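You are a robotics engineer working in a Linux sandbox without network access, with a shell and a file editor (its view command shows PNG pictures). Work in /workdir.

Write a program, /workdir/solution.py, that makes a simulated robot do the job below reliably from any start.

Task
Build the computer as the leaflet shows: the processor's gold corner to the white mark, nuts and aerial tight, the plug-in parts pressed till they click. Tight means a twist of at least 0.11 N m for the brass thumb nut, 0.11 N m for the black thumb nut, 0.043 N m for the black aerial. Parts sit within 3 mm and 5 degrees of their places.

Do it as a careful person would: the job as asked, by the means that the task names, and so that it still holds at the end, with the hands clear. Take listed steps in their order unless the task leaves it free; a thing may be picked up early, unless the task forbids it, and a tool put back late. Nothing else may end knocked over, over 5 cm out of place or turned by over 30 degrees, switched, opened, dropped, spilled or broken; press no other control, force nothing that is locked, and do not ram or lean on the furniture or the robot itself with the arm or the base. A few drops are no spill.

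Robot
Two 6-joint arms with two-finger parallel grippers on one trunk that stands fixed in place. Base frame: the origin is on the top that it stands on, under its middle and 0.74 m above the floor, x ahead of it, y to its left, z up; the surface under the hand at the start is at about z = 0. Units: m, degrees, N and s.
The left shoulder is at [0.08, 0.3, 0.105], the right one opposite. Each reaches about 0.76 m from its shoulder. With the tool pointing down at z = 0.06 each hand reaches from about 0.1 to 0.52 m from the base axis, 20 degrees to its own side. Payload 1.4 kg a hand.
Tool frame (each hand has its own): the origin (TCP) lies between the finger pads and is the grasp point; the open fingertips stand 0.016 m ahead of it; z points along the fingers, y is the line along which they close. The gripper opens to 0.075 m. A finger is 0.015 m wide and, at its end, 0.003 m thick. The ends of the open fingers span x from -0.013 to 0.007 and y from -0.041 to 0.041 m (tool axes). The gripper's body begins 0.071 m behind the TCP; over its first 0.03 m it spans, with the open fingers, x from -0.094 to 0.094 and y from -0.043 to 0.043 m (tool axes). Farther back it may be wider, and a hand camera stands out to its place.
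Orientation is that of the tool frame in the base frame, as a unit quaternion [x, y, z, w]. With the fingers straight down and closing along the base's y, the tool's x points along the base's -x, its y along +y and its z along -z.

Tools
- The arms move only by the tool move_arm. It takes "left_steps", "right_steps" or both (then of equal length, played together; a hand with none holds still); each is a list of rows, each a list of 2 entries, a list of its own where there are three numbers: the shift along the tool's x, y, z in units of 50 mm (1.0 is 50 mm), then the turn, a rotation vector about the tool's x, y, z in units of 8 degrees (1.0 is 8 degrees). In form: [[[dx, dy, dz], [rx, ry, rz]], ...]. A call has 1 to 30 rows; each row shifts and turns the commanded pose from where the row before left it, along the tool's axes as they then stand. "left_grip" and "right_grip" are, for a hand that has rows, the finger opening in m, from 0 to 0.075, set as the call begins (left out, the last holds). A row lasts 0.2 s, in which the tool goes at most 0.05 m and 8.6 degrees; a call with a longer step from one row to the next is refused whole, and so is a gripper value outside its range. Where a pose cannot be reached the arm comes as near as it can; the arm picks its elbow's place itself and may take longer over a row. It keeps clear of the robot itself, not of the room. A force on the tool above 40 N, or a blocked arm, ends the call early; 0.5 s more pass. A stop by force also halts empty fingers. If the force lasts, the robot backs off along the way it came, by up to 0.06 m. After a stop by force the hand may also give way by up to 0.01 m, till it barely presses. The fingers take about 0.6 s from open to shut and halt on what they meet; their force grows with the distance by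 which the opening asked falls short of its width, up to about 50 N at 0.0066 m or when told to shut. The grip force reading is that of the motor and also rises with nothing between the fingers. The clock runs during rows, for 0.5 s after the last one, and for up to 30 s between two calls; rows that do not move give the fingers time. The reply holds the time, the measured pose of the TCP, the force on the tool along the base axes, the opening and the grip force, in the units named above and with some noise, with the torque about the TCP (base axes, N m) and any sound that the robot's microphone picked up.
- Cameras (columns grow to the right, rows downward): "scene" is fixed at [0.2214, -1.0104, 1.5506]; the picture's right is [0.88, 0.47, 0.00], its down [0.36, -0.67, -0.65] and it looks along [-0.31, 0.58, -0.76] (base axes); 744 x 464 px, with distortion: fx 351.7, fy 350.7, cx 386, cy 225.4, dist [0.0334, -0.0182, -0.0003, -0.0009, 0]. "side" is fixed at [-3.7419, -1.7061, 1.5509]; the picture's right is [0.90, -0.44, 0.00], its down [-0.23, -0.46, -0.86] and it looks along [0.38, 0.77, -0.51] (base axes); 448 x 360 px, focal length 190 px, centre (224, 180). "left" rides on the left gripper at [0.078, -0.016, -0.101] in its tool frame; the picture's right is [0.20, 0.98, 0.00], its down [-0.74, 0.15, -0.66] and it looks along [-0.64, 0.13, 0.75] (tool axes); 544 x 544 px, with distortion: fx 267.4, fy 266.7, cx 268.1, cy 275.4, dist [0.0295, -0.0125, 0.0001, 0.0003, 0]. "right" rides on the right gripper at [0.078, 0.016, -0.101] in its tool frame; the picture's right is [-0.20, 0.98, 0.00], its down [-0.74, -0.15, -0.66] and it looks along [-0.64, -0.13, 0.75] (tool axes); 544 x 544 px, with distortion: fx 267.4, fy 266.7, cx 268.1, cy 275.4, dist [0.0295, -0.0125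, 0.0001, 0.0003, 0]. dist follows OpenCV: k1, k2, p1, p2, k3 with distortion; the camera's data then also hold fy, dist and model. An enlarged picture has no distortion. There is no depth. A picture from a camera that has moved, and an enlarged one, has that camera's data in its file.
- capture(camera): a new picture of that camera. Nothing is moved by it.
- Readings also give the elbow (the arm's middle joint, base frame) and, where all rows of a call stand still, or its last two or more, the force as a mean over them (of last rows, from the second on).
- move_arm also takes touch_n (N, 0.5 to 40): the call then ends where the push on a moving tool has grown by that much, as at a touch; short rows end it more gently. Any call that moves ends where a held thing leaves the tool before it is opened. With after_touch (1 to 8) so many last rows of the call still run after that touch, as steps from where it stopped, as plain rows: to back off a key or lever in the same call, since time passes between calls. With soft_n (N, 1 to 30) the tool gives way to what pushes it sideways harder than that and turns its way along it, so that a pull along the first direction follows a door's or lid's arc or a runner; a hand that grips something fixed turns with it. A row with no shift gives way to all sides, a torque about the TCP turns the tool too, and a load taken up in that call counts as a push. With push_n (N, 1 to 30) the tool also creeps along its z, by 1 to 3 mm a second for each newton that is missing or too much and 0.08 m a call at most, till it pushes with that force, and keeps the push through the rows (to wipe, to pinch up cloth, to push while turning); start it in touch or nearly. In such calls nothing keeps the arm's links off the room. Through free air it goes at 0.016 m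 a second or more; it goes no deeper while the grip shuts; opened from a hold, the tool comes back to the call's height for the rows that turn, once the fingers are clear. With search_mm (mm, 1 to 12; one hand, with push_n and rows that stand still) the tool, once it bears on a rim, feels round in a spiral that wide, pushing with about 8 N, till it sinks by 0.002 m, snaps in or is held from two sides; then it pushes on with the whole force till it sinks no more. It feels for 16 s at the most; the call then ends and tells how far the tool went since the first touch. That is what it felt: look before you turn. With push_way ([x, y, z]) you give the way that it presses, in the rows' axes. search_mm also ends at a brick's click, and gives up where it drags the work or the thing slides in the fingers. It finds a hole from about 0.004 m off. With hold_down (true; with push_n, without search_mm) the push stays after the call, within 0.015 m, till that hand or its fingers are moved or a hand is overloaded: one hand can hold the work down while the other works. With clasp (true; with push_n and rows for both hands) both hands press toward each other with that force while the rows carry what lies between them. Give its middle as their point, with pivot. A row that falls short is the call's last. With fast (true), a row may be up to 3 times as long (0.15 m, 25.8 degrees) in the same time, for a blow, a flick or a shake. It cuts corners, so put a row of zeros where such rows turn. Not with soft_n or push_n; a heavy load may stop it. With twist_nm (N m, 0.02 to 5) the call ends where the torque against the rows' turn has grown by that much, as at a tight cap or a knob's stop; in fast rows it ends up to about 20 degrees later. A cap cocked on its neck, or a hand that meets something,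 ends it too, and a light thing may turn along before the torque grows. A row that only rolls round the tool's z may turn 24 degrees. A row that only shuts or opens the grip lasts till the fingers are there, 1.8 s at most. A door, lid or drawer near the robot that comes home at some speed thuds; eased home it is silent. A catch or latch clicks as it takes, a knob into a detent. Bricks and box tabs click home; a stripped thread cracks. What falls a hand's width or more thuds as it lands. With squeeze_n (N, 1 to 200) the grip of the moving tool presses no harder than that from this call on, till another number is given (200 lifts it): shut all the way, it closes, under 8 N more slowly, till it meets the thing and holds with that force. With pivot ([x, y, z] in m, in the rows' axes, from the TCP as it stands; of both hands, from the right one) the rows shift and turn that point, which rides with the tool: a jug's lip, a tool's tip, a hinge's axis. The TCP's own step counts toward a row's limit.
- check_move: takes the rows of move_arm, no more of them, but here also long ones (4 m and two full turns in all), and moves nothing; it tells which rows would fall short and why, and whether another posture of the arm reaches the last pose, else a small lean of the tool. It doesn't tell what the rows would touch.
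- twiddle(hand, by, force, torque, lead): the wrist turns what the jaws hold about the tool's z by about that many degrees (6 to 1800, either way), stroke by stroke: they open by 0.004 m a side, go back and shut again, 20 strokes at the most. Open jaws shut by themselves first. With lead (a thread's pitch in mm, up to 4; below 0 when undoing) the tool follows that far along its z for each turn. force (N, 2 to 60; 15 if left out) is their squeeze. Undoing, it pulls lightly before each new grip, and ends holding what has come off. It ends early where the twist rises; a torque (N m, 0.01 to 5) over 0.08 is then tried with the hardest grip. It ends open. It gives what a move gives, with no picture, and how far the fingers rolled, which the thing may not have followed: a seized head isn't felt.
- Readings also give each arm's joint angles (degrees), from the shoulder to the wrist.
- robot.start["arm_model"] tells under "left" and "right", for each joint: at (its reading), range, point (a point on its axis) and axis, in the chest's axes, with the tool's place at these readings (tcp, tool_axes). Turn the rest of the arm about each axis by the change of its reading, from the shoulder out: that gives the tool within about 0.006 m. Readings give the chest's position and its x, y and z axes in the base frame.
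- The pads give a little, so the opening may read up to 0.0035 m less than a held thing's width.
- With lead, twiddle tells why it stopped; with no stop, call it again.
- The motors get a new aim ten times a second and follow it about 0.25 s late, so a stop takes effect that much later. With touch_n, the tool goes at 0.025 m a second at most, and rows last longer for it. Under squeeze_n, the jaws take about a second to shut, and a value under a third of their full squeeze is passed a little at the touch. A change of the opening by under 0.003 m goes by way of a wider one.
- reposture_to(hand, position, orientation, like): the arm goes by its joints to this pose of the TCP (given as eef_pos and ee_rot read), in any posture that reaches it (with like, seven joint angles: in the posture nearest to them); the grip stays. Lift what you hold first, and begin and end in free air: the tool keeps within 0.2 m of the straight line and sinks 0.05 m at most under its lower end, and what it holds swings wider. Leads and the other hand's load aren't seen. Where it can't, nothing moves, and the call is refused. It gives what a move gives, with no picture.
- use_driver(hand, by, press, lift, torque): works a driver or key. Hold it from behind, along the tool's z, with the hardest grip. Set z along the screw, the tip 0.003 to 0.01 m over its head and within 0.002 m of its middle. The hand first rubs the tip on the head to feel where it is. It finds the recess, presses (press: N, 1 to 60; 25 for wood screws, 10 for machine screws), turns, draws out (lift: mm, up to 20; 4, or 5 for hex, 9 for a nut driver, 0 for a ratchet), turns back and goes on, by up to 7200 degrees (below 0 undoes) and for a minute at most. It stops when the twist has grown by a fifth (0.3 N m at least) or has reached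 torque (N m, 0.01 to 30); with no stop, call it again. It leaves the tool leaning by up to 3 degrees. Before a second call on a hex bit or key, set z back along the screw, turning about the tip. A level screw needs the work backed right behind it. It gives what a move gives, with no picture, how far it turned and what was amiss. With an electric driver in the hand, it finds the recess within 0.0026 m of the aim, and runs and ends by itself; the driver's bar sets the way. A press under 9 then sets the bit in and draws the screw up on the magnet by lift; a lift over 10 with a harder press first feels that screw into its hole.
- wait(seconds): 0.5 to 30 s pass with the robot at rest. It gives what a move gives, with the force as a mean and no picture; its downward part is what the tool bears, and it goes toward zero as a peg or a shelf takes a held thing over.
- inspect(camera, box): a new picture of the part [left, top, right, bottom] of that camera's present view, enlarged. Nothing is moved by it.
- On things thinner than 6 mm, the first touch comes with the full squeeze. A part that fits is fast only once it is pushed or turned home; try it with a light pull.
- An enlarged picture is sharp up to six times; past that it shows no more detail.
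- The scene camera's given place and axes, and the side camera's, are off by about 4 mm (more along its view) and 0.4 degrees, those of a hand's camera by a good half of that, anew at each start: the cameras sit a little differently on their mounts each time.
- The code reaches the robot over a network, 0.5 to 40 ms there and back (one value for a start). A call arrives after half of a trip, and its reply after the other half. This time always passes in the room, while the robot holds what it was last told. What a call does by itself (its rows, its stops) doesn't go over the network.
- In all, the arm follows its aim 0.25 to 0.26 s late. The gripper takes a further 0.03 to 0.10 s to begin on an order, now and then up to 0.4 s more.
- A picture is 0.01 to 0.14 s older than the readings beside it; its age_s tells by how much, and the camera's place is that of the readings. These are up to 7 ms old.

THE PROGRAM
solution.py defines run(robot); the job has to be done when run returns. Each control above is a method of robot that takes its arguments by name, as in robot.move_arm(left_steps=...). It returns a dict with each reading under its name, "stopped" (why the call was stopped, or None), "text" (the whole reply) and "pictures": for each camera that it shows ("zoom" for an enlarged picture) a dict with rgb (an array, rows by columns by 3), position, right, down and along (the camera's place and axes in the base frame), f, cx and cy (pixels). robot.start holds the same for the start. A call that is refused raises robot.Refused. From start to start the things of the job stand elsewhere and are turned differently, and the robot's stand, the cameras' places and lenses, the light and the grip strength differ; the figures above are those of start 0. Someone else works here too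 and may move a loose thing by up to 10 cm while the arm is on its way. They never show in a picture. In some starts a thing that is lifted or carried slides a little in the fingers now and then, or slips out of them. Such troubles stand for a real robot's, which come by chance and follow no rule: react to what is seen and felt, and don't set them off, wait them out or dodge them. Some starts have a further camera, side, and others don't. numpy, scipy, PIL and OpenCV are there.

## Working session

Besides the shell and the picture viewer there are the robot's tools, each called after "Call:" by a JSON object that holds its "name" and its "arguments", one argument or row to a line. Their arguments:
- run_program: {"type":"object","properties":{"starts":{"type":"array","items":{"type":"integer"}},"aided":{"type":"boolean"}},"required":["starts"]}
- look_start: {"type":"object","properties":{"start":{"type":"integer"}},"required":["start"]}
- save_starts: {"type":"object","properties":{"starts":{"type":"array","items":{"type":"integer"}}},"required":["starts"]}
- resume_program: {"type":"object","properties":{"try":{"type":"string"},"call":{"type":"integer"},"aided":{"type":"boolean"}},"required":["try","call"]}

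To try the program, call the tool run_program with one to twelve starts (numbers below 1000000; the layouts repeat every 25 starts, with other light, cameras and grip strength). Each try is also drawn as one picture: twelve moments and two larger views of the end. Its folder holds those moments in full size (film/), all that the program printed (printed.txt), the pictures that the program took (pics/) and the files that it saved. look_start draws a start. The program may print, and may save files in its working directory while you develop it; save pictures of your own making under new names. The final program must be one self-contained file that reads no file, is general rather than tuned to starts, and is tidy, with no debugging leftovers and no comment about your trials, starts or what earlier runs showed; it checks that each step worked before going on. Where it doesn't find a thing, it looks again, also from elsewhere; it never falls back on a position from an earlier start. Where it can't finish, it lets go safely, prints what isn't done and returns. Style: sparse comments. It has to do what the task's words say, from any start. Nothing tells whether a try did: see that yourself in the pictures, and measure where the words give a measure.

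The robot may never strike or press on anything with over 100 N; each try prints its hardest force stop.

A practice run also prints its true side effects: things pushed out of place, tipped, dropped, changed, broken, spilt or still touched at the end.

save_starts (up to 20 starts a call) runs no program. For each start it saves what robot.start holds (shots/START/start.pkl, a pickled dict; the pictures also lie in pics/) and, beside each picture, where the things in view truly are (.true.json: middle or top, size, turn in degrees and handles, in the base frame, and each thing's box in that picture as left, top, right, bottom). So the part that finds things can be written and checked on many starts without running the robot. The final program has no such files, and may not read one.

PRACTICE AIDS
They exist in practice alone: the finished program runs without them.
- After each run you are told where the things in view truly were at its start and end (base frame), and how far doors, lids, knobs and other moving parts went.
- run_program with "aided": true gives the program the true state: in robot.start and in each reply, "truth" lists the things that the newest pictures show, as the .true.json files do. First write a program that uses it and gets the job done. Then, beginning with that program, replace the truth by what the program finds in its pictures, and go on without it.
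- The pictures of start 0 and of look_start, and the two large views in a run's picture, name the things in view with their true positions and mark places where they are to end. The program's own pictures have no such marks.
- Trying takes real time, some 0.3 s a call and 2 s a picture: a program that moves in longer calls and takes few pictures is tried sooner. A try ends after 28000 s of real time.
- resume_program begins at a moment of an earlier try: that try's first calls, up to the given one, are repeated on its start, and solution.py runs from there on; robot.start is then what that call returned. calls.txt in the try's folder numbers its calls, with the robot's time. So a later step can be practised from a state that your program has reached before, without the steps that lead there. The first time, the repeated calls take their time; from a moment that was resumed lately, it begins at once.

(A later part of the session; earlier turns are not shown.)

```bash
cd /workdir && cat src/d_vision.py src/d_vision2.py
```

```text
# ---------------------------------------------------------------- vision

NOISE = 1.5
SCATTER = np.vstack([np.zeros(6), np.random.default_rng(0).normal(size=(199, 6))])


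class View:
    """One picture, freed of distortion, with the camera's pose."""

    def __init__(self, picture, camera):
        self.camera, self.arm, self.joints = camera, None, None
        self.focal = np.array([picture["f"], picture.get("fy", picture["f"])], float)
        self.centre = np.array([picture["cx"], picture["cy"]], float)
        self.rgb = np.ascontiguousarray(picture["rgb"])
        if "dist" in picture:
            matrix = np.array([[self.focal[0], 0, self.centre[0]], [0, self.focal[1], self.centre[1]], [0, 0, 1]])
            maps = cv2.initUndistortRectifyMap(matrix, np.asarray(picture["dist"], float), None, matrix,
                                               self.rgb.shape[1::-1], cv2.CV_32FC1)
            self.rgb = cv2.remap(self.rgb, *maps, cv2.INTER_CUBIC, borderMode=cv2.BORDER_REPLICATE)
        self.image = cv2.GaussianBlur(self.rgb.astype(np.float32), (0, 0), 0.7)
        self.clear = np.zeros(self.rgb.shape[:2], np.uint8)
        self.clear[4:-4, 4:-4] = 1

    def mask_hand(self, mount, opening):
        hand = np.zeros_like(self.clear)
        for block in finger_blocks(opening):
            cv2.fillConvexPoly(hand, cv2.convexHull(self.pixels(apply(inv(mount), block)).astype(np.int32)), 1)
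        hand[max(0, int(self.centre[1] + 0.36 * self.focal[1])):] = 1
        size = 2 * int(3 + self.focal[0] / 200) + 1
        self.clear[cv2.dilate(hand, cv2.getStructuringElement(cv2.MORPH_ELLIPSE, (size, size))) > 0] = 0

    def pixels(self, local):
        return local[..., :2] / np.maximum(local[..., 2:], 0.005) * self.focal + self.centre

    def project(self, points):
        return self.pixels(apply(inv(self.camera), points))

    def shows(self, pixels):
        x = np.clip(pixels[..., 0], 0, self.clear.shape[1] - 1).astype(int)
        y = np.clip(pixels[..., 1], 0, self.clear.shape[0] - 1).astype(int)
        return self.clear[y, x] > 0

    def on_level(self, pixels, height):
        """Where the pixels' rays meet a level plane."""
        pixels = np.atleast_2d(pixels)
        rays = np.c_[(pixels - self.centre) / self.focal, np.ones(len(pixels))] @ self.camera[:3, :3].T
        return self.camera[:3, 3] + rays * (height - self.camera[2, 3]) / np.minimum(rays[:, 2:], -1e-3)

    def outline(self, shape, place, others=()):
        """The shape's edge points that are in sight, with their tangents, in its own frame."""
        eye = (inv(place) @ self.camera)[:3, 3]
        points = shape.edges(eye)
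        keep = np.flatnonzero(self.shows(self.project(apply(place, points))))
        keep = keep[~shape.hides(eye, points[keep], -0.04 * MM)]
        for other in others:
            into = inv(other.place) @ place
            keep = keep[~other.shape.hides(apply(into, eye), apply(into, points[keep]), 0.4 * MM)]
        return points[keep], shape.tangents[keep]

    def detail(self, shape, place, others):
        """How wholly and how steeply the view shows a thing, from 0 to 1."""
        eye = (inv(place) @ self.camera)[:3, 3]
        facing = np.sum(~shape.hides(eye, shape.edges(eye), -0.04 * MM))
        return (len(self.outline(shape, place, others)[0]) / max(facing, 1)) ** 2 * unit(eye)[2]

    def normals(self, place, points, tangents):
        pixels = self.project(apply(place, points))
        along = unit(self.project(apply(place, points + tangents * 1e-4)) - pixels)
        return pixels, along[:, ::-1] * [-1, 1]

    def steps(self, pixels, normals, reach, count=6):
        """The strongest steps in colour along each normal: their offsets and weights."""
        offsets = np.arange(-reach - 2, reach + 3)
        grid = pixels[:, None] + offsets[:, None] * normals[:, None]
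        along = (normals[:, ::-1] * [-1, 1])[:, None]
        profile = sum(cv2.remap(self.image, (grid + k * along).astype(np.float32), None, cv2.INTER_LINEAR,
                                borderMode=cv2.BORDER_REPLICATE) for k in (-3, -1.5, 0, 1.5, 3)) / 5
        slope = np.linalg.norm(profile[:, 2:] - profile[:, :-2], axis=2)
        before, here, after = slope[:, :-2], slope[:, 1:-1], slope[:, 2:]
        contrast = here / (6 + 0.05 * profile[:, 2:-2].mean(2))
        weight = np.where((here > before) & (here >= after), np.clip(contrast - 0.6, 0, None), 0)
        weight = weight / (weight + 1) * here / (cv2.dilate(here, np.ones((1, 7))) + 1e-6)
        where = offsets[2:-2] + 0.5 * (before - after) / np.minimum(before + after - 2 * here, -1e-6)
        best = np.argsort(-weight, axis=1)[:, :count]
        weight = np.take_along_axis(weight, best, 1)
        return np.where(weight > 0, np.take_along_axis(where, best, 1), 0), weight

    def jacobian(self, place, points, normals):
        """How the edge points move along their normals as the thing is nudged."""
        into = inv(self.camera) @ place
        local = apply(into, points)
        flat = normals * self.focal / local[:, 2:]
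        pull = np.c_[flat, -(flat * local[:, :2]).sum(1) / local[:, 2]] @ into[:3, :3]
        return np.c_[pull, np.cross(points, pull)]


class Fit:
    """A fitted pose with its information matrix; share of the edge points were found, merit more than by chance."""

    def __init__(self, place, info=np.zeros((6, 6)), share=0.0, merit=0.0):
        self.place, self.info, self.share, self.merit, self.view = place, info, share, merit, None


def match(offsets, weights, moved, width):
    """Each edge point's likely offset among its candidates, and the trust in it."""
    likely = weights * np.exp(-0.5 * ((offsets - moved[..., None]) / width[:, None]).astype(np.float32).clip(-8, 8) ** 2)
    total = likely.sum(-1)
    return (likely * offsets).sum(-1) / (total + 1e-12), total / (total + 0.15)


def anneal(edges, prior, back, twists, shrinks):
    """Draws each of the twists toward the edges under ever narrower gates; returns them, the best first."""
    offsets, weights, jacobian, span = edges
    for shrink in shrinks:
        aim, trust = match(offsets, weights, twists @ jacobian.T, np.maximum(span * shrink, 0.8))
        weighted = jacobian.T * trust[:, None] / NOISE ** 2
        twists = np.linalg.solve(weighted @ jacobian + prior, weighted @ aim[..., None] + (prior @ back)[:, None])[..., 0]
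    cost = ((twists - back) @ prior * (twists - back)).sum(1)
    return twists[np.argsort(cost / 250 - trust.mean(1))]


def fit_edges(views, shape, place, prior, reach, others=(), anchor=None):
    """Moves a shape from place onto the edges in the views, looking up to reach (mm) aside."""
    anchor = place if anchor is None else anchor
    for scale in (1.0, 0.3, 0.0):
        parts = []
        for view in views:
            points, tangents = view.outline(shape, place, others)
            if len(points) > 3:
                pixels, normals = view.normals(place, points, tangents)
                depth = np.median(apply(inv(view.camera) @ place, points)[:, 2])
                span = float(np.clip(scale * reach * MM * view.focal[0] / depth, 2.5, 60))
                parts.append((*view.steps(pixels, normals, int(span) + 2), view.jacobian(place, points, normals),
                              np.full(len(points), span)))
        if not parts:
            return Fit(place)
        edges = offsets, weights, jacobian, span = [np.concatenate(part) for part in zip(*parts)]
        back, twists = twist_between(place, anchor), np.zeros((1, 6))
        if scale:
            scaled = jacobian / span[:, None]
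            twists = SCATTER[:int(200 * scale)] @ np.linalg.inv(np.linalg.cholesky(prior + 9 * scaled.T @ scaled / len(span)))
            some = [part[::1 + len(span) // 150] for part in edges]
            twists = anneal(some, prior, back, twists, (0.2, 0.15, 0.1))[:16]
        twist = anneal(edges, prior, back, twists, (0.1, 0.07, 0.05, 0.04, 0.03))[0]
        place = nudged(place, twist)
    trust = match(offsets, weights, jacobian @ twist + np.array([[0], [-3.2], [3.2]]), np.full(len(span), 0.8))[1]
    found = np.mean(trust > 0.4, axis=1)
    return Fit(place, (jacobian.T * trust[0]) @ jacobian / NOISE ** 2, found[0], found[0] - 0.4 * (found[1] + found[2]))


def is_warm(colours):
    return colours[..., 0] > 1.3 * colours[..., 2] + 4


def colour_share(view, shape, place):
    """How much of the shape's worst patch has the colour that it should."""
    worst = 1.0
    for colour, points in shape.paint:
        pixels = view.project(apply(place, points))
        pixels = pixels[view.shows(pixels) & ~shape.hides((inv(place) @ view.camera)[:3, 3], points, -0.1 * MM)].astype(int)
        seen = view.image[pixels[:, 1], pixels[:, 0]]
        bright = is_warm(seen) | (seen[:, 0] > 215)
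        if len(seen):
            worst = min(worst, {"warm": bright, "plain": ~is_warm(seen), "dark": ~bright}[colour].mean())
    return worst


def evidence(views, height, corner, cell, size):
    """Maps of a level plane: the strength of edges in eight directions, then the warm colour."""
    maps = np.zeros((9, *size), np.float32)
    for view in views:
        into, drop = inv(view.camera), view.camera[2, 3] - height
        plane = np.c_[into[:3, 1] * cell / 2, into[:3, 0] * cell / 2, apply(into, np.r_[corner - cell / 4, height])]
        warp = np.array([[view.focal[0], 0, view.centre[0]], [0, view.focal[1], view.centre[1]], [0, 0, 1]]) @ plane
        blurred = cv2.GaussianBlur(view.image, (0, 0), 0.2 * cell * view.focal[0] / max(drop, 0.05))
        flat = cv2.warpPerspective(np.dstack([blurred, view.clear.astype(np.float32)]), warp, (2 * size[1], 2 * size[0]),
                                   flags=cv2.INTER_LINEAR | cv2.WARP_INVERSE_MAP)
        flat = cv2.resize(flat, size[::-1], interpolation=cv2.INTER_AREA)
        x, y = np.ogrid[:size[0], :size[1]]
        x, y = corner[0] + x * cell - view.camera[0, 3], corner[1] + y * cell - view.camera[1, 3]
        steep = (np.hypot(x, y) < 1.8 * drop) & (x * view.camera[0, 2] + y * view.camera[1, 2] > drop * view.camera[2, 2])
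        usable = cv2.erode(((flat[..., 3] > 0.99) & steep).astype(np.uint8), None)
        dx, dy = (cv2.Sobel(flat[..., :3], -1, *order, scale=0.25) for order in ((0, 1), (1, 0)))
        xx, yy, xy = (dx * dx).sum(2), (dy * dy).sum(2), (dx * dy).sum(2)
        strength = usable * np.clip(np.sqrt(xx + yy) / (6 + 0.05 * flat[..., :3].mean(2)) - 0.5, 0, 1) / (xx + yy + 1e-6)
        for k in range(8):
            facing = (yy - xx) * np.cos(k * np.pi / 4) - 2 * xy * np.sin(k * np.pi / 4)
            maps[k] = np.maximum(maps[k], strength * (1.6 * facing - 0.5 * (xx + yy)))
        maps[8] = np.maximum(maps[8], usable * is_warm(flat))
    maps = np.array([cv2.dilate(layer, None) * 0.7 + layer * 0.3 for layer in maps.clip(0, 1)])
    maps[:8] -= 0.7 * cv2.blur(maps[:8].mean(0), (15, 15))
    return maps


def candidates(views, shape, height, area, count, taken):
    """Upright poses in the area at which the shape agrees best with the views, and their grain in millimetres."""
    radius = np.linalg.norm(shape.points[:, :2], axis=1).max()
    cell = max(radius / 25, 1.2 * MM)
    keep = np.flatnonzero((np.abs(shape.tangents[:, 2]) < 0.1) & ~shape.hides(9 * UP, shape.points, -0.01 * MM))
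    keep = keep[np.unique(np.round(shape.points[keep] / cell / 2.5), axis=0, return_index=True)[1]]
    warm = np.vstack([np.zeros((0, 3))] + [patch[::3] for colour, patch in shape.paint if colour == "warm"])
    points = np.vstack([shape.points[keep], warm])
    angles = np.arctan2(shape.tangents[keep, 1], shape.tangents[keep, 0]) / DEG
    levels = np.round(points[:, 2] / cell)
    common = sorted(set(levels), key=lambda level: -np.sum(levels == level))[:2]
    chosen = np.flatnonzero(np.isin(levels, common))
    chosen = evenly(chosen, min(len(chosen), 100))
    rim = int(radius / cell) + 2
    corner, inner = area[0] - rim * cell, np.ceil((area[1] - area[0]) / cell).astype(int)
    maps = {level: evidence(views, height + points[levels == level, 2].mean(), corner, cell, tuple(inner + 2 * rim))
            for level in common}
    free = np.ones(inner, np.float32)
    for thing in taken:
        cells = (apply(thing.place, thing.shape.points)[:, :2] - area[0]) / cell
        cv2.fillConvexPoly(free, cv2.convexHull(cells[:, ::-1].astype(np.int32)), 0)
    peaks = []
    for yaw in range(0, 360 if radius > 15 * MM else 1, 5):
        cells = np.round(points @ rot(UP * yaw * DEG).T / cell).astype(int) + rim
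        ways = np.r_[np.round((angles + yaw) / 22.5) % 8, np.full(len(warm), 8)].astype(int)
        score = np.zeros(inner, np.float32)
        for (i, j, _), way, level in zip(cells[chosen], ways[chosen], levels[chosen]):
            score += maps[level][way, i:i + inner[0], j:j + inner[1]]
        score *= free
        for _ in range(count):
            i, j = np.unravel_index(score.argmax(), score.shape)
            peaks.append((score[i, j], area[0] + np.array([i, j]) * cell, yaw))
            score[max(i - 5, 0):i + 6, max(j - 5, 0):j + 6] = 0
    best = []
    for _, spot, yaw in sorted(peaks, key=lambda peak: -peak[0]):
        if len(best) < count and all(np.linalg.norm(spot - other) > 4 * cell or abs(wrap(yaw - angle)) > 20 for other, angle in best):
            best.append((spot, yaw))
    return [at(*spot / MM, height / MM, yaw) for spot, yaw in best], cell / MM


def clues(view, tint, known):
    """Each pixel's distance from edges in eight directions that no known thing accounts for, then from the tint."""
    dx, dy = (cv2.Sobel(view.image, -1, *order, scale=0.25) for order in ((1, 0), (0, 1)))
    xx, yy, xy = (dx * dx).sum(2), (dy * dy).sum(2), (dx * dy).sum(2)
    strength, angle = 100 * np.sqrt(xx + yy) / (6 + 0.05 * view.image.mean(2)), np.arctan2(2 * xy, xx - yy) / 2
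    edges = view.clear & cv2.Canny(np.int16(strength * np.cos(angle)), np.int16(strength * np.sin(angle)), 80, 130, L2gradient=True)
    layers = [edges & (np.abs(wrap(angle / DEG - 22.5 * k, 180)) < 20) for k in range(8)]
    explained = np.zeros((8, *edges.shape), np.uint8)
    for thing in known:
        pixels, normals = view.normals(thing.place, *view.outline(thing.shape, thing.place))
        explained[np.int32(np.arctan2(*normals.T[::-1]) * 8 / np.pi + 8.5) % 8, *np.int32(pixels).T[::-1]] = 1
    layers = [layer > cv2.dilate(mask, np.ones((5, 5))) for layer, mask in zip(layers, explained)]
    colours = cv2.cvtColor(view.image / np.median(view.image.max(2)[view.clear > 0]), cv2.COLOR_RGB2HSV)
    colours[..., 0] = (colours[..., 0] + 30) % 360 - 30
    layers.append(cv2.medianBlur(view.clear & cv2.inRange(colours, *tint), 5) > 0)
    return np.array([cv2.distanceTransform(np.uint8(~layer), cv2.DIST_L2, 3) for layer in layers])


class Hunt:
    """The search for a thing that may lie in any way, in several views at once."""

    def __init__(self, views, shape, known):
        self.views, self.shape, self.random = views, shape, np.random.default_rng(0)
        self.clues = [clues(view, shape.tint, known) for view in views]
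        self.sides = unit(self.random.normal(size=(200, 3))).astype(np.float32)
        points, tangents = [], []
        for eye in shape.centre + 0.25 * self.sides:
            edges = shape.edges(eye)
            keep = evenly(np.flatnonzero(~shape.hides(eye, edges, -0.04 * MM)), 48)
            points.append(np.vstack([edges[keep], shape.body]) - shape.centre)
            tangents.append(np.vstack([shape.tangents[keep], 0 * shape.body]))
        self.points, self.tangents = (np.float32(part).transpose(0, 2, 1) for part in (points, tangents))

    def nearness(self, index, local, layers, tolerance):
        view, maps = self.views[index], self.clues[index]
        scale = np.float32(view.focal[0]) / np.maximum(local[:, 2], np.float32(0.02))
        x, y = (np.int32(local[:, k] * scale + np.float32(view.centre[k] + 0.5)).clip(0, len(view.clear) - 1) for k in (0, 1))
        return np.maximum(1 - maps[layers, y, x] / (scale * np.float32(tolerance) + 1), 0)

    def score(self, turns, centres, tolerance, stride=1):
        total = 0
        for index, view in enumerate(self.views):
            into, middle = np.float32(view.camera[:3, :3].T @ turns), np.float32(apply(inv(view.camera), centres))
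            side = (np.einsum("pi,pij->pj", middle, into) @ self.sides.T).argmin(1)
            local, along = into @ self.points[..., ::stride][side] + middle[..., None], into @ self.tangents[..., ::stride][side]
            dx, dy = (along[:, k] * local[:, 2] - along[:, 2] * local[:, k] for k in (0, 1))
            layers = np.int32(np.arctan2(dx, -dy) * np.float32(8 / np.pi) + np.float32(8.5)) & 7
            layers[:, 48 // stride:] = 8
            near = self.nearness(index, local, layers, tolerance)
            total += near[:, :48 // stride].mean(1) * (1 + near[:, 48 // stride:].mean(1))
        return total / len(self.views) / 2

    def guesses(self, point, count):
        """Random poses round a point, at places that have the right colour."""
        radius = self.shape.radius
        centres = self.random.uniform((-0.2, -0.2, 0), (0.2, 0.2, 1), (10 * count, 3))
        centres = np.c_[centres[:, :2] + point[:2], centres[:, 2] ** 2 * (0.07 + radius / 2)]
        colour = sum(self.nearness(index, apply(inv(view.camera), centres), 8, radius / 2) for index, view in enumerate(self.views))
        weights = colour ** 5 + 1e-9
        centres = self.random.choice(centres, count, p=weights / weights.sum())
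        turns = Rotation.random(count, self.random).as_matrix()
        lowest = (turns[:, 2] @ (evenly(self.shape.points, 40) - self.shape.centre).T).min(1) + centres[:, 2]
        return turns[lowest > -radius / 5], centres[lowest > -radius / 5]

    def poses(self, point, count):
        """The poses round a point that agree best with the views, climbing from many guesses."""
        radius, found = self.shape.radius, []
        for _ in range(30):
            turns, centres = self.guesses(point, 20000)
            best = np.argsort(-self.score(turns, centres, radius / 5, 2))[:80]
            found.append((turns[best], centres[best]))
        turns, centres = map(np.concatenate, zip(*found))
        for share, kept in zip(np.geomspace(0.2, 0.03, 10), np.geomspace(1500, 100, 10).astype(int)):
            tolerance = share * radius + 0.7 * MM
            scores = self.score(turns, centres, tolerance)
            for _ in range(30):
                steps = self.random.normal(size=(len(turns), 6)) * self.random.random((len(turns), 6)) ** 2 * share
                tried = Rotation.from_rotvec(2 * steps[:, 3:]).as_matrix() @ turns, centres + steps[:, :3] * radius
                score = self.score(*tried, tolerance)
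                better = score > scores
                turns[better], centres[better], scores[better] = tried[0][better], tried[1][better], score[better]
            best = np.argsort(-scores)[:kept]
            turns, centres = turns[best], centres[best]
        self.top = np.sort(scores)[-1]
        places = []
        for place in map(pose, centres, turns):
            if len(places) < count and all(np.linalg.norm(twist_between(place, other) / np.repeat([radius, 1], 3)) > 0.25 for other in places):
                places.append(place)
        return [place @ pose(-self.shape.centre) for place in places]
```

```bash
cd /workdir && cat src/g_scene.py src/h_work.py
```

```text
# ---------------------------------------------------------------- finding things

TABLE = np.array([[0.03, -0.62], [0.58, 0.62]])
SCAN = ((260, 25, 200), (160, 45, 145), (160, -15, 145), (160, -70, 145), (260, -5, 200), (260, -45, 200))
LEVEL = spread(20, 20, 1.5, 0.3, 0.3, 10)


class Scene:
    """What stands where."""

    def __init__(self, robot):
        self.frame = Thing("frame", frame_shape(), 8)
        self.stand = Thing("parts stand", stand_shape())
        self.board = Thing("main board", board_shape(), 23.6, 2.5)
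        self.processor = Thing("processor", processor_shape(), 16)
        self.sink = Thing("heat sink", sink_shape(), weight=1.0)
        self.fan = Thing("fan", fan_shape())
        self.supply = Thing("power supply", supply_shape(), weight=3.5)
        self.brass = [Thing("brass nut", nut_shape(GOLD)) for _ in range(2)]
        self.black = [Thing("black nut", nut_shape(BLACK)) for _ in range(2)]
        self.memory = [Thing("memory stick", memory_shape(), base=self.stand, local=at(0, y, 8)) for y in (66, 30)]
        self.disks = [Thing("disk", disk_shape(), weight=1.0, base=self.stand, local=at(x, -38, 8)) for x in (24, 66)]
        self.card = Thing("network card", card_shape(), base=self.stand, local=at(-16, -38, 8) @ pose(rotation=rot([0, -3 * DEG, 0])))
        self.stick = Thing("boot stick", stick_shape(), base=self.stand, local=at(-64, -12, 8))
        self.aerial = Thing("aerial", aerial_shape(), base=self.stand, local=at(-64, -62, 8))
        self.fixture = Thing("robot", fixture_shape(), local=np.eye(4))
        self.things = [self.frame, self.stand, self.board, self.processor, self.sink, self.fan, self.supply, *self.brass,
                       *self.black, *self.memory, *self.disks, self.card, self.stick, self.aerial, self.fixture]
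        self.left, self.right = (Arm(robot, side, self.things) for side in ("left", "right"))

    def around(self, thing):
        return [other for other in self.things if other is not thing and other.place is not None
                and np.linalg.norm(other.place[:3, 3] - thing.place[:3, 3]) < 0.25]

    def fit(self, views, thing, prior, reach, anchor=None):
        return fit_edges(views, thing.shape, thing.place, prior, reach, self.around(thing), anchor)

    def detail(self, view, thing):
        return view.detail(thing.shape, thing.place, [other for other in self.around(thing) if other.base is not thing])

    def search(self, views, thing, area=TABLE, prior=LEVEL, count=12):
        """The best fit of a thing that stands anywhere in the area, if there is a good one."""
        before, best = (thing.base, thing.local), None
        taken = [other for other in self.things if other is not thing and other.base is None and other.place is not None
                 and other.shape.paint]
        places, grain = candidates(views, thing.shape, thing.height * MM, area, count, taken)
        for place in places:
            thing.put(place)
            for view in sorted(views, key=lambda view: -self.detail(view, thing))[:2]:
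                thing.put(place)
                fit = self.fit([view], thing, prior, 4 * grain)
                thing.put(fit.place)
                fit.view = view
                if (fit.merit > (best.merit if best else 0.38) and self.detail(view, thing) > 0.35
                        and colour_share(view, thing.shape, fit.place) > 0.45):
                    best = fit
        thing.base, thing.local = before
        return best

    def find_frame(self, arm, view):
        """Finds the frame in a view whose tilt is not yet known."""
        camera = view.camera
        for tilt in sorted(np.mgrid[-6:7:3, -6:7:3].reshape(2, -1).T, key=np.linalg.norm):
            view.camera = pose(camera[:3, 3], rot(np.r_[tilt, 0] * DEG) @ camera[:3, :3])
            fit = self.search([view], self.frame, prior=spread(30, 30, 15, 3, 3, 10), count=3)
            if fit and fit.share > 0.75:
                arm.learn(view, self.frame, fit)
                return True
        return False

    def calibrate(self, arm):
        """Looks round the table, and at the frame from several sides; returns the views of the table."""
        arm.travel(arm.polar(260, 0, 200))
        arm.calibrate_mount()
        views = self.scan(arm)
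        if not self.find_frame(arm, views[-1]):
            arm.travel(arm.polar(220, -40 * arm.outward, 210))
            if not self.find_frame(arm, arm.look()):
                raise Trouble("the frame is not to be seen")
        for x, y, twist, lean in ((-40, -40, 0, 25), (-40, -30, 70, 0), (-40, -30, -70, 0), (-60, 10, 20, 5)):
            self.frame.put(arm.calibration.marks[self.frame.name][0])
            point = apply(self.frame.place, np.array([x, y + 30 * arm.outward, 0]) * MM)
            arm.travel(arm.viewpoint(point, 240, arm.bearing(point) + twist, lean))
            view = arm.look()
            fit = self.fit([view], self.frame, spread(10, 10, 5, 2, 2, 3), 15)
            if fit.share > 0.7:
                arm.learn(view, self.frame, fit)
        arm.park()
        return views

    def scan(self, arm, turn=0):
        views = []
        for radius, bearing, height in SCAN:
            arm.travel(arm.polar(radius, (bearing + turn) * arm.outward, height), grip=75)
            views.append(arm.look())
        return views

    def survey(self):
        views = self.calibrate(self.left) + self.calibrate(self.right)
        self.left.calibration.agree(self.frame.name, self.frame.place)
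        for thing in (self.board, self.stand, self.supply, self.sink, self.fan, self.processor, *self.brass, *self.black):
            for view in views:
                view.camera = view.arm.calibration.tool(view.joints) @ view.arm.mount
            large = thing in (self.board, self.stand)
            fit = self.search(views, thing, prior=spread(20, 20, 5, 1, 1, 10) if large else LEVEL)
            if fit:
                thing.put(fit.place)
                if large:
                    fit.view.arm.learn(fit.view, thing, fit)
                    thing.put(fit.view.arm.calibration.marks[thing.name][0])
            note("found", thing.name, fit and fit.merit, fit and tp(thing.place))
        for nuts in (self.brass, self.black):
            nuts.sort(key=lambda nut: 0 if nut.place is None else -self.right.radius(nut.place[:3, 3]))

    def find(self, arm, thing):
        """Looks for a thing that is not where it was: nearby from several sides, then all over the table."""
        point = (arm if thing.place is None else thing).place[:3, 3] * [1, 1, 0]
        thing.base = thing.local = None

        def looks():
            for twist, ahead in ((0, 0), (45, -50), (-45, -50), (0, 70)):
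                aim = arm.polar(np.clip(arm.radius(point) + ahead, 150, 400), arm.bearing(point), 0)[:3, 3]
                arm.travel(arm.viewpoint(aim, 290, arm.bearing(point) + twist, 0), grip=75)
                yield [arm.look()]
            for turn in (0, 12):
                yield self.scan(arm, turn)

        for views in looks():
            fit = self.search(views, thing)
            note("find", thing.name, fit and fit.merit, fit and tp(fit.place))
            if fit and (fit.merit > 0.55 or len(views) > 1):
                return thing.put(fit.place)
        raise Trouble(f"the {thing.name} is not to be seen")


# ---------------------------------------------------------------- picking and placing

INWARD_LEANS = (0, -12, -24, -36, -42)


def ring(radius, count):
    return [(radius * np.cos(angle), radius * np.sin(angle)) for angle in np.arange(count) * 2 * np.pi / count]


@dataclasses.dataclass
class Handling:
    """How a part is gripped and fitted, in millimetres and degrees."""

    width: float
    point: tuple  # between the fingertips, in the part's frame
    yaws: tuple
    leans: tuple
    rise: float  # how far above its seat it first meets the mouth
    room: float = 10.0  # how much wider the fingers open
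    lift: float = 20.0  # frees it from where it stood
    tolerance: float = 1.8
    clicks: bool = False
    turns: float = 0.0  # of its thread
    squeeze: float = 200.0  # N with which it is tightened
    twist: float = 0.0  # N m to which it is tightened

    @property
    def opening(self):
        return min(self.width + self.room, 75)

    @property
    def inside(self):
        return max(self.rise - 3.5, 0.7)

    def grips(self):
        return [hand_pose(*self.point, yaw, lean) for lean in self.leans for yaw in self.yaws]


class Work(Scene):
    """Moving parts about."""

    def __init__(self, robot):
        super().__init__(robot)
        self.grasp = self.origin = None

    def awkwardness(self, arm, part, handling, tool, lift):
        """How little room the joints and the hand have at a pose and at some height above it."""
        margin = min(-1 if joints is None else arm.chain.margin(joints) for joints in map(arm.solve, (tool, raised(tool, lift))))
        if margin < 0:
            return np.inf
        hand = np.vstack([apply(raised(tool, up), hand_points(handling.opening * MM)) for up in (0, lift)])
        room, own_room = clearance(hand, arm.surroundings(part, self.fixture)), clearance(hand, [self.fixture])
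        return 6 / (0.1 + margin) + 6 / (0.3 + room) + (30 - own_room) / 8

    def choose(self, arm, part, handling, goals=(), spare=10):
        """The grip and the goal that leave most room at both ends, if any will do."""
        choices = []
        for grip in handling.grips():
            start = 8 * (1 + grip[2, 2]) + self.awkwardness(arm, part, handling, part.place @ grip, handling.lift + 5)
            if start < np.inf:
                ends = [(self.awkwardness(arm, part, handling, goal @ grip, handling.rise + 12), goal) for goal in goals]
                end, goal = min(ends, key=lambda pair: pair[0], default=(0, None))
                choices.append((start + end, grip, goal))
        for total, grip, goal in sorted(choices, key=lambda choice: choice[0])[:15]:
            tool = at(*unit(arm.chain.points[0, :2] - part.place[:2, 3]) * spare) @ part.place @ grip
            low, high = arm.solve(tool), arm.eased(raised(tool, 45))
            if total < (48 if part.base else 21) and low is not None and high is not None:
                if arm.allows([*arm.climb(arm.joints, 180), *arm.climb(high, 180)[::-1], low]):
                    note("choose", part.name, total, tp(grip @ pose(PINCH) @ inv(pose(rotation=DOWN))), [round(clearance(apply(t @ grip, hand_points(handling.opening * MM)), arm.surroundings(part)), 1) for t in (part.place, goal) if t is not None], (low / DEG).round())
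                    return grip, goal
        return None

    def spot(self, arm, part):
        """Looks at a part from above its grip; tells whether it is there."""
        views = [arm.look(apply(part.place, part.shape.points))]
        if part.base is None:
            part.put(at(*part.place[:2, 3] / MM, part.height, yaw_of(part.place)))
            fit = self.fit(views, part, spread(8, 8, 1.2, 0.1, 0.1, 4), 12)
            if colour_share(views[0], part.shape, fit.place) < 0.4:
                note("COLOUR", fit.merit)
                return False
        else:
            views.insert(0, arm.look())
            if not self.align(arm, views, part.base):
                return False
            stocked = part.base is self.stand
            fit = self.fit(views, part, spread(0.5, 0.5, 0.05, 0.05, 0.05, 0.5) if stocked else spread(3, 3, 2, 1, 1, 3), 3 if stocked else 8)
        note("spot", part.name, fit.share, fit.merit, tw(twist_between(part.place, fit.place)))
        if fit.merit > 0.36:
            part.put(fit.place, part.base)
        return fit.merit > 0.36

    def grab(self, arm, part, handling, grip):
        """Lifts a part; tells whether it was there."""
        top = part.shape.points[:, 2].max() / MM - handling.point[2] + 8
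        arm.travel(raised(part.place @ grip, max(40, top + 15)), grip=handling.opening)
        if not self.spot(arm, part):
            return False
        tool = part.place @ grip
        heights = [top + 7, *np.linspace(top + 3, 2, int(top / 12) + 2)]
        heights = [height for height in heights if arm.solve(raised(tool, height + 3)) is not None]
        if not heights:
            raise Trouble(f"the {part.name} is out of reach")
        way = arm.climb(arm.solve(raised(tool, heights[0] + 3)), arm.place[2, 3] / MM - 5, straight=True)
        arm.send([joints + arm.trim for joints in way[::-1]], pace=12, rest=0)
        arm.settle(tool, PINCH, heights)
        if arm.arrive(tool, PINCH, handling.tolerance) > 3:
            raise Trouble(f"something is in the way at the {part.name}")
        arm.grip(0, squeeze_n=200)
        slide = twist_between(tool, arm.place)
        note("shut", arm.opening / MM, tw(slide))
        if not -4 < arm.opening / MM - handling.width < 2:
            raise Trouble(f"the fingers missed the {part.name}")
        if part.base is None and part.height > 5:
            self.things.append(Thing("support", support_shape(part), local=raised(part.place, -part.height)))
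        self.origin = inv(arm.shift) @ part.place, part.base
        part.base, part.local = arm, inv(nudged(grip, slide * [1, 0, 1, 0, 1, 0]))
        self.grasp = part.local
        arm.trim += arm.sag(arm.joints) + arm.strain(arm.joints, 2 * DRAG, PINCH)
        arm.settle(tool, part.local[:3, 3], np.array([0.25, 1]) * handling.lift)
        return True

    def lay(self, arm, part, handling, place, base=None):
        """Sets the held part down."""
        tool, point = place @ inv(part.local), part.local[:3, 3]
        arm.travel(raised(tool, handling.lift + 8))
        arm.settle(tool, point, handling.lift + np.array([4, 2, 0]))
        arm.settle(tool, point, np.arange(handling.lift - 5, -10, -4), free=False)
        self.release(arm, part, handling, base)

    def fetch(self, arm, part, handling):
        """Takes a part that cannot be gripped as it has to be to a free spot; tells whether it was there."""
        handling = dataclasses.replace(handling, leans=INWARD_LEANS)
        choice = None if part.base else self.choose(arm, part, handling) or self.choose(arm, part, handling, spare=0)
        if choice is None:
            raise Trouble(f"there is no way to grip the {part.name}")
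        grip, spots = choice[0], []
        for radius, bearing in itertools.product((150, 185, 220, 255), range(-50, 51, 10)):
            for twist in (0, -80, 80):
                spot = at(*arm.polar(radius, bearing, 0)[:2, 3] / MM, 0, bearing + twist - yaw_of(grip))
                room = clearance(apply(spot, part.shape.points), arm.surroundings(part))
                effort = self.awkwardness(arm, part, handling, spot @ grip, handling.lift + 8)
                spots.append((effort + 60 / (1 + room) + abs(radius - 220) / 30 + abs(bearing) / 100 + abs(twist) / 100, spot))
        spot = min(spots, key=lambda pair: pair[0])[1]
        note("fetch", tp(spot), min(pair[0] for pair in spots))
        if not self.grab(arm, part, handling, grip):
            return False
        self.lay(arm, part, handling, spot)
        part.height = 0
        return True

    def pick(self, arm, part, handling, goals=()):
        """Picks a part up, wherever it has got to; returns the goal that suits the grip."""
        (self.right if arm is self.left else self.left).park()
        there = part.place is not None
        for _ in range(5):
            if not there:
                self.find(arm, self.stand if part.base is self.stand else part)
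            choice = self.choose(arm, part, handling, goals)
            there = self.grab(arm, part, handling, choice[0]) if choice else self.fetch(arm, part, handling)
            if choice and there:
                return choice[1]
        raise Trouble(f"the {part.name} could not be picked up")

    def align(self, arm, views, base):
        """Corrects the hand's pose by where the first of the views shows base; tells whether it does."""
        fits = [self.fit(views[:1], base, about(arm.place, base.place, spread(*doubt)), reach, arm.shift @ base.place)
                for doubt, reach in (((3, 3, 2, 0.3, 0.3, 1), 7), ((8, 8, 2, 0.3, 0.3, 1), 18))]
        fit = fits[int(fits[1].merit > fits[0].merit + 0.03)]
        before = arm.place
        if fit.merit > 0.47:
            arm.shift = base.place @ inv(fit.place) @ arm.shift
            arm.refresh()
            for view in views:
                view.camera = arm.place @ arm.mount
        note("base", fits[0].merit, fits[1].merit, tw(twist_between(before, arm.place)))
        return fit.merit > 0.47

    def sight(self, arm, part, base):
        """Finds out where the hand is above base, and how it holds the part, which may have slid in the fingers."""
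        views = [arm.look()]
        outline = views[0].outline(part.shape, part.place)[0]
        if len(outline) and part is not self.board:
            views.append(arm.look(apply(part.place, outline)))
        self.align(arm, views, base)
        pinch, expected = arm.place @ pose(PINCH), arm.place @ self.grasp
        depth = np.r_[unit(PINCH - arm.mount[:3, 3]), 0, 0, 0] / (0.12 * MM)
        held = self.fit(views, part, about(pinch, part.place, spread(1, 0.3, 1, 0.1, 0.1, 0.3) + np.outer(depth, depth)), 4, expected)
        slid = self.fit(views, part, about(pinch, part.place, spread(5, 0.3, 5, 0.3, 6, 0.3)), 12, expected)
        change = twist_between(held.place, slid.place)
        plain = np.linalg.norm(change[:3]) > 3 * MM or np.linalg.norm(change[3:]) > 4 * DEG
        note("held", held.merit, tw(twist_between(inv(part.local), inv(held.place) @ arm.place)), slid.merit, tw(twist_between(inv(part.local), inv(slid.place) @ arm.place)))
        if slid.merit > held.merit + (0.2 if plain else 0.35):
            note("SLID")
            held, self.grasp = slid, inv(arm.place) @ slid.place
        part.put(held.place, arm)

    def enter(self, arm, tool, point, handling):
        """Lowers a held part onto the mouth of its seat and slides it about there; tells whether it went in."""
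        arm.settle(tool, point, handling.rise + np.array([4.5, 3.5, 2.5]))
        arm.settle(tool, point, handling.rise + np.array([1.5, 0.5, -0.5, -2, -4]), free=False)
        firm = 7 if handling.clicks else 2.5
        wiggle = [(at(), 2.5)] * 3 + [(at(*offset), 2.5) for offset in ring(1.3, 7)] + [(at(), firm), (at(), 1.5 * firm)]
        wiggle += [(at(*offset, 0, (-0.7, 0.7)[k % 2]), firm) for k, offset in enumerate(ring(2.2, 10))] + [(at(), 2 * firm)]
        for offset, force in wiggle:
            if arm.above(tool, point) < handling.inside or "snap" in arm.heard:
                return True
            aim = pose(apply(tool, point)) @ offset @ pose(-apply(tool, point)) @ tool
            arm.press(aim, point, force)
            arm.steer(aim, point, free=False)
        return arm.above(tool, point) < handling.inside + 1.2

    def offers(self, arm, part, handling, base, goal):
        """Yields each time that the held part has entered its seat; lifts it out again for the next time."""
        rise, arm.heard = handling.rise, ""
        arm.travel(raised(goal @ inv(part.local), rise + 16))
        self.sight(arm, part, base)
        for offset in [(0, 0)] * 2 + ring(1.2, 5):
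            arm.settle(goal @ inv(part.local), part.local[:3, 3], rise + np.array([9, 6]))
            self.sight(arm, part, base)
            tool, point, trim = at(*offset) @ goal @ inv(part.local), part.local[:3, 3], arm.trim.copy()
            truth(self, part)
            if self.enter(arm, tool, point, handling):
                yield pose((part.place[:3, 3] - apply(tool, point)) * [1, 1, 0]) @ tool, point
            note("MISSED", offset)
            arm.trim = trim
            arm.go(raised(tool, arm.above(tool, point)), raised(tool, rise + 12), pace=4, rest=0)
        raise Trouble(f"the {part.name} does not go in")

    def withdraw(self, arm, opening):
        arm.send([arm.joints], pace=8, rest=0)
        arm.grip(opening, squeeze_n=200)
        arm.trim = arm.strain(arm.joints, DRAG, PINCH)
        arm.send([joints + arm.trim for joints in arm.climb(arm.joints, arm.place[2, 3] / MM + 40, straight=True)[1:]], pace=10)

    def release(self, arm, part, handling, base):
        part.put(part.place, base)
        self.withdraw(arm, handling.opening)

    def sits(self, arm, part, goal, tilt=0.2):
        """Looks at a part that the hand has left; tells whether it is in its place."""
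        views = [arm.look(), arm.look(apply(part.place, part.shape.points))]
        self.align(arm, views, part.base)
        fit = self.fit(views, part, spread(1.5, 1.5, 0.7, tilt, tilt, 1), 4, goal)
        part.put(fit.place, part.base)
        miss = twist_between(goal, part.place)
        note("check", part.name, fit.merit, tw(miss))
        truth(self, part)
        return fit.merit > 0.3 and np.linalg.norm(miss[:3]) < 3 * MM and np.linalg.norm(miss[3:]) < 3 * DEG

    def mount(self, arm, part, handling, base, seats):
        """Fits a part into one of its seats on base."""
        goal = self.pick(arm, part, handling, [base.place @ seat for seat in seats])
        for tool, point in self.offers(arm, part, handling, base, goal):
            arm.settle(tool, point, np.r_[np.arange(arm.above(tool, point) - 4, 0, -4), -1], free=False)
            for force in (4, 4, 7, 10, 13, 16, 19) if handling.clicks else (4, 4, 7):
                height = arm.press(tool, point, force)
                if "snap" in arm.heard:
                    break
            arm.press(tool, point, 0)
            if "snap" in arm.heard if handling.clicks else height < min(handling.rise - 0.5, 3):
                break
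        self.release(arm, part, handling, base)
        if handling.clicks:
            note("sits", self.sits(arm, part, goal))
            part.put(goal, base)
        elif not self.sits(arm, part, goal, 1.0):
            raise Trouble(f"the {part.name} does not sit right")

    def let_go(self, arm, part, handling):
        """Frees the hand after trouble: what it holds goes back where it came from, or else straight down."""
        if part.base is arm:
            with contextlib.suppress(Trouble):
                return self.lay(arm, part, handling, *self.origin)
        if part.base is arm:
            with contextlib.suppress(Trouble):
                arm.settle(arm.place, part.local[:3, 3], -np.arange(4, arm.place[2, 3] / MM, 4), free=False)
        with contextlib.suppress(Trouble):
            if part.base is arm:
                part.put(part.place)
            self.withdraw(arm, max(handling.opening, arm.opening / MM))
```

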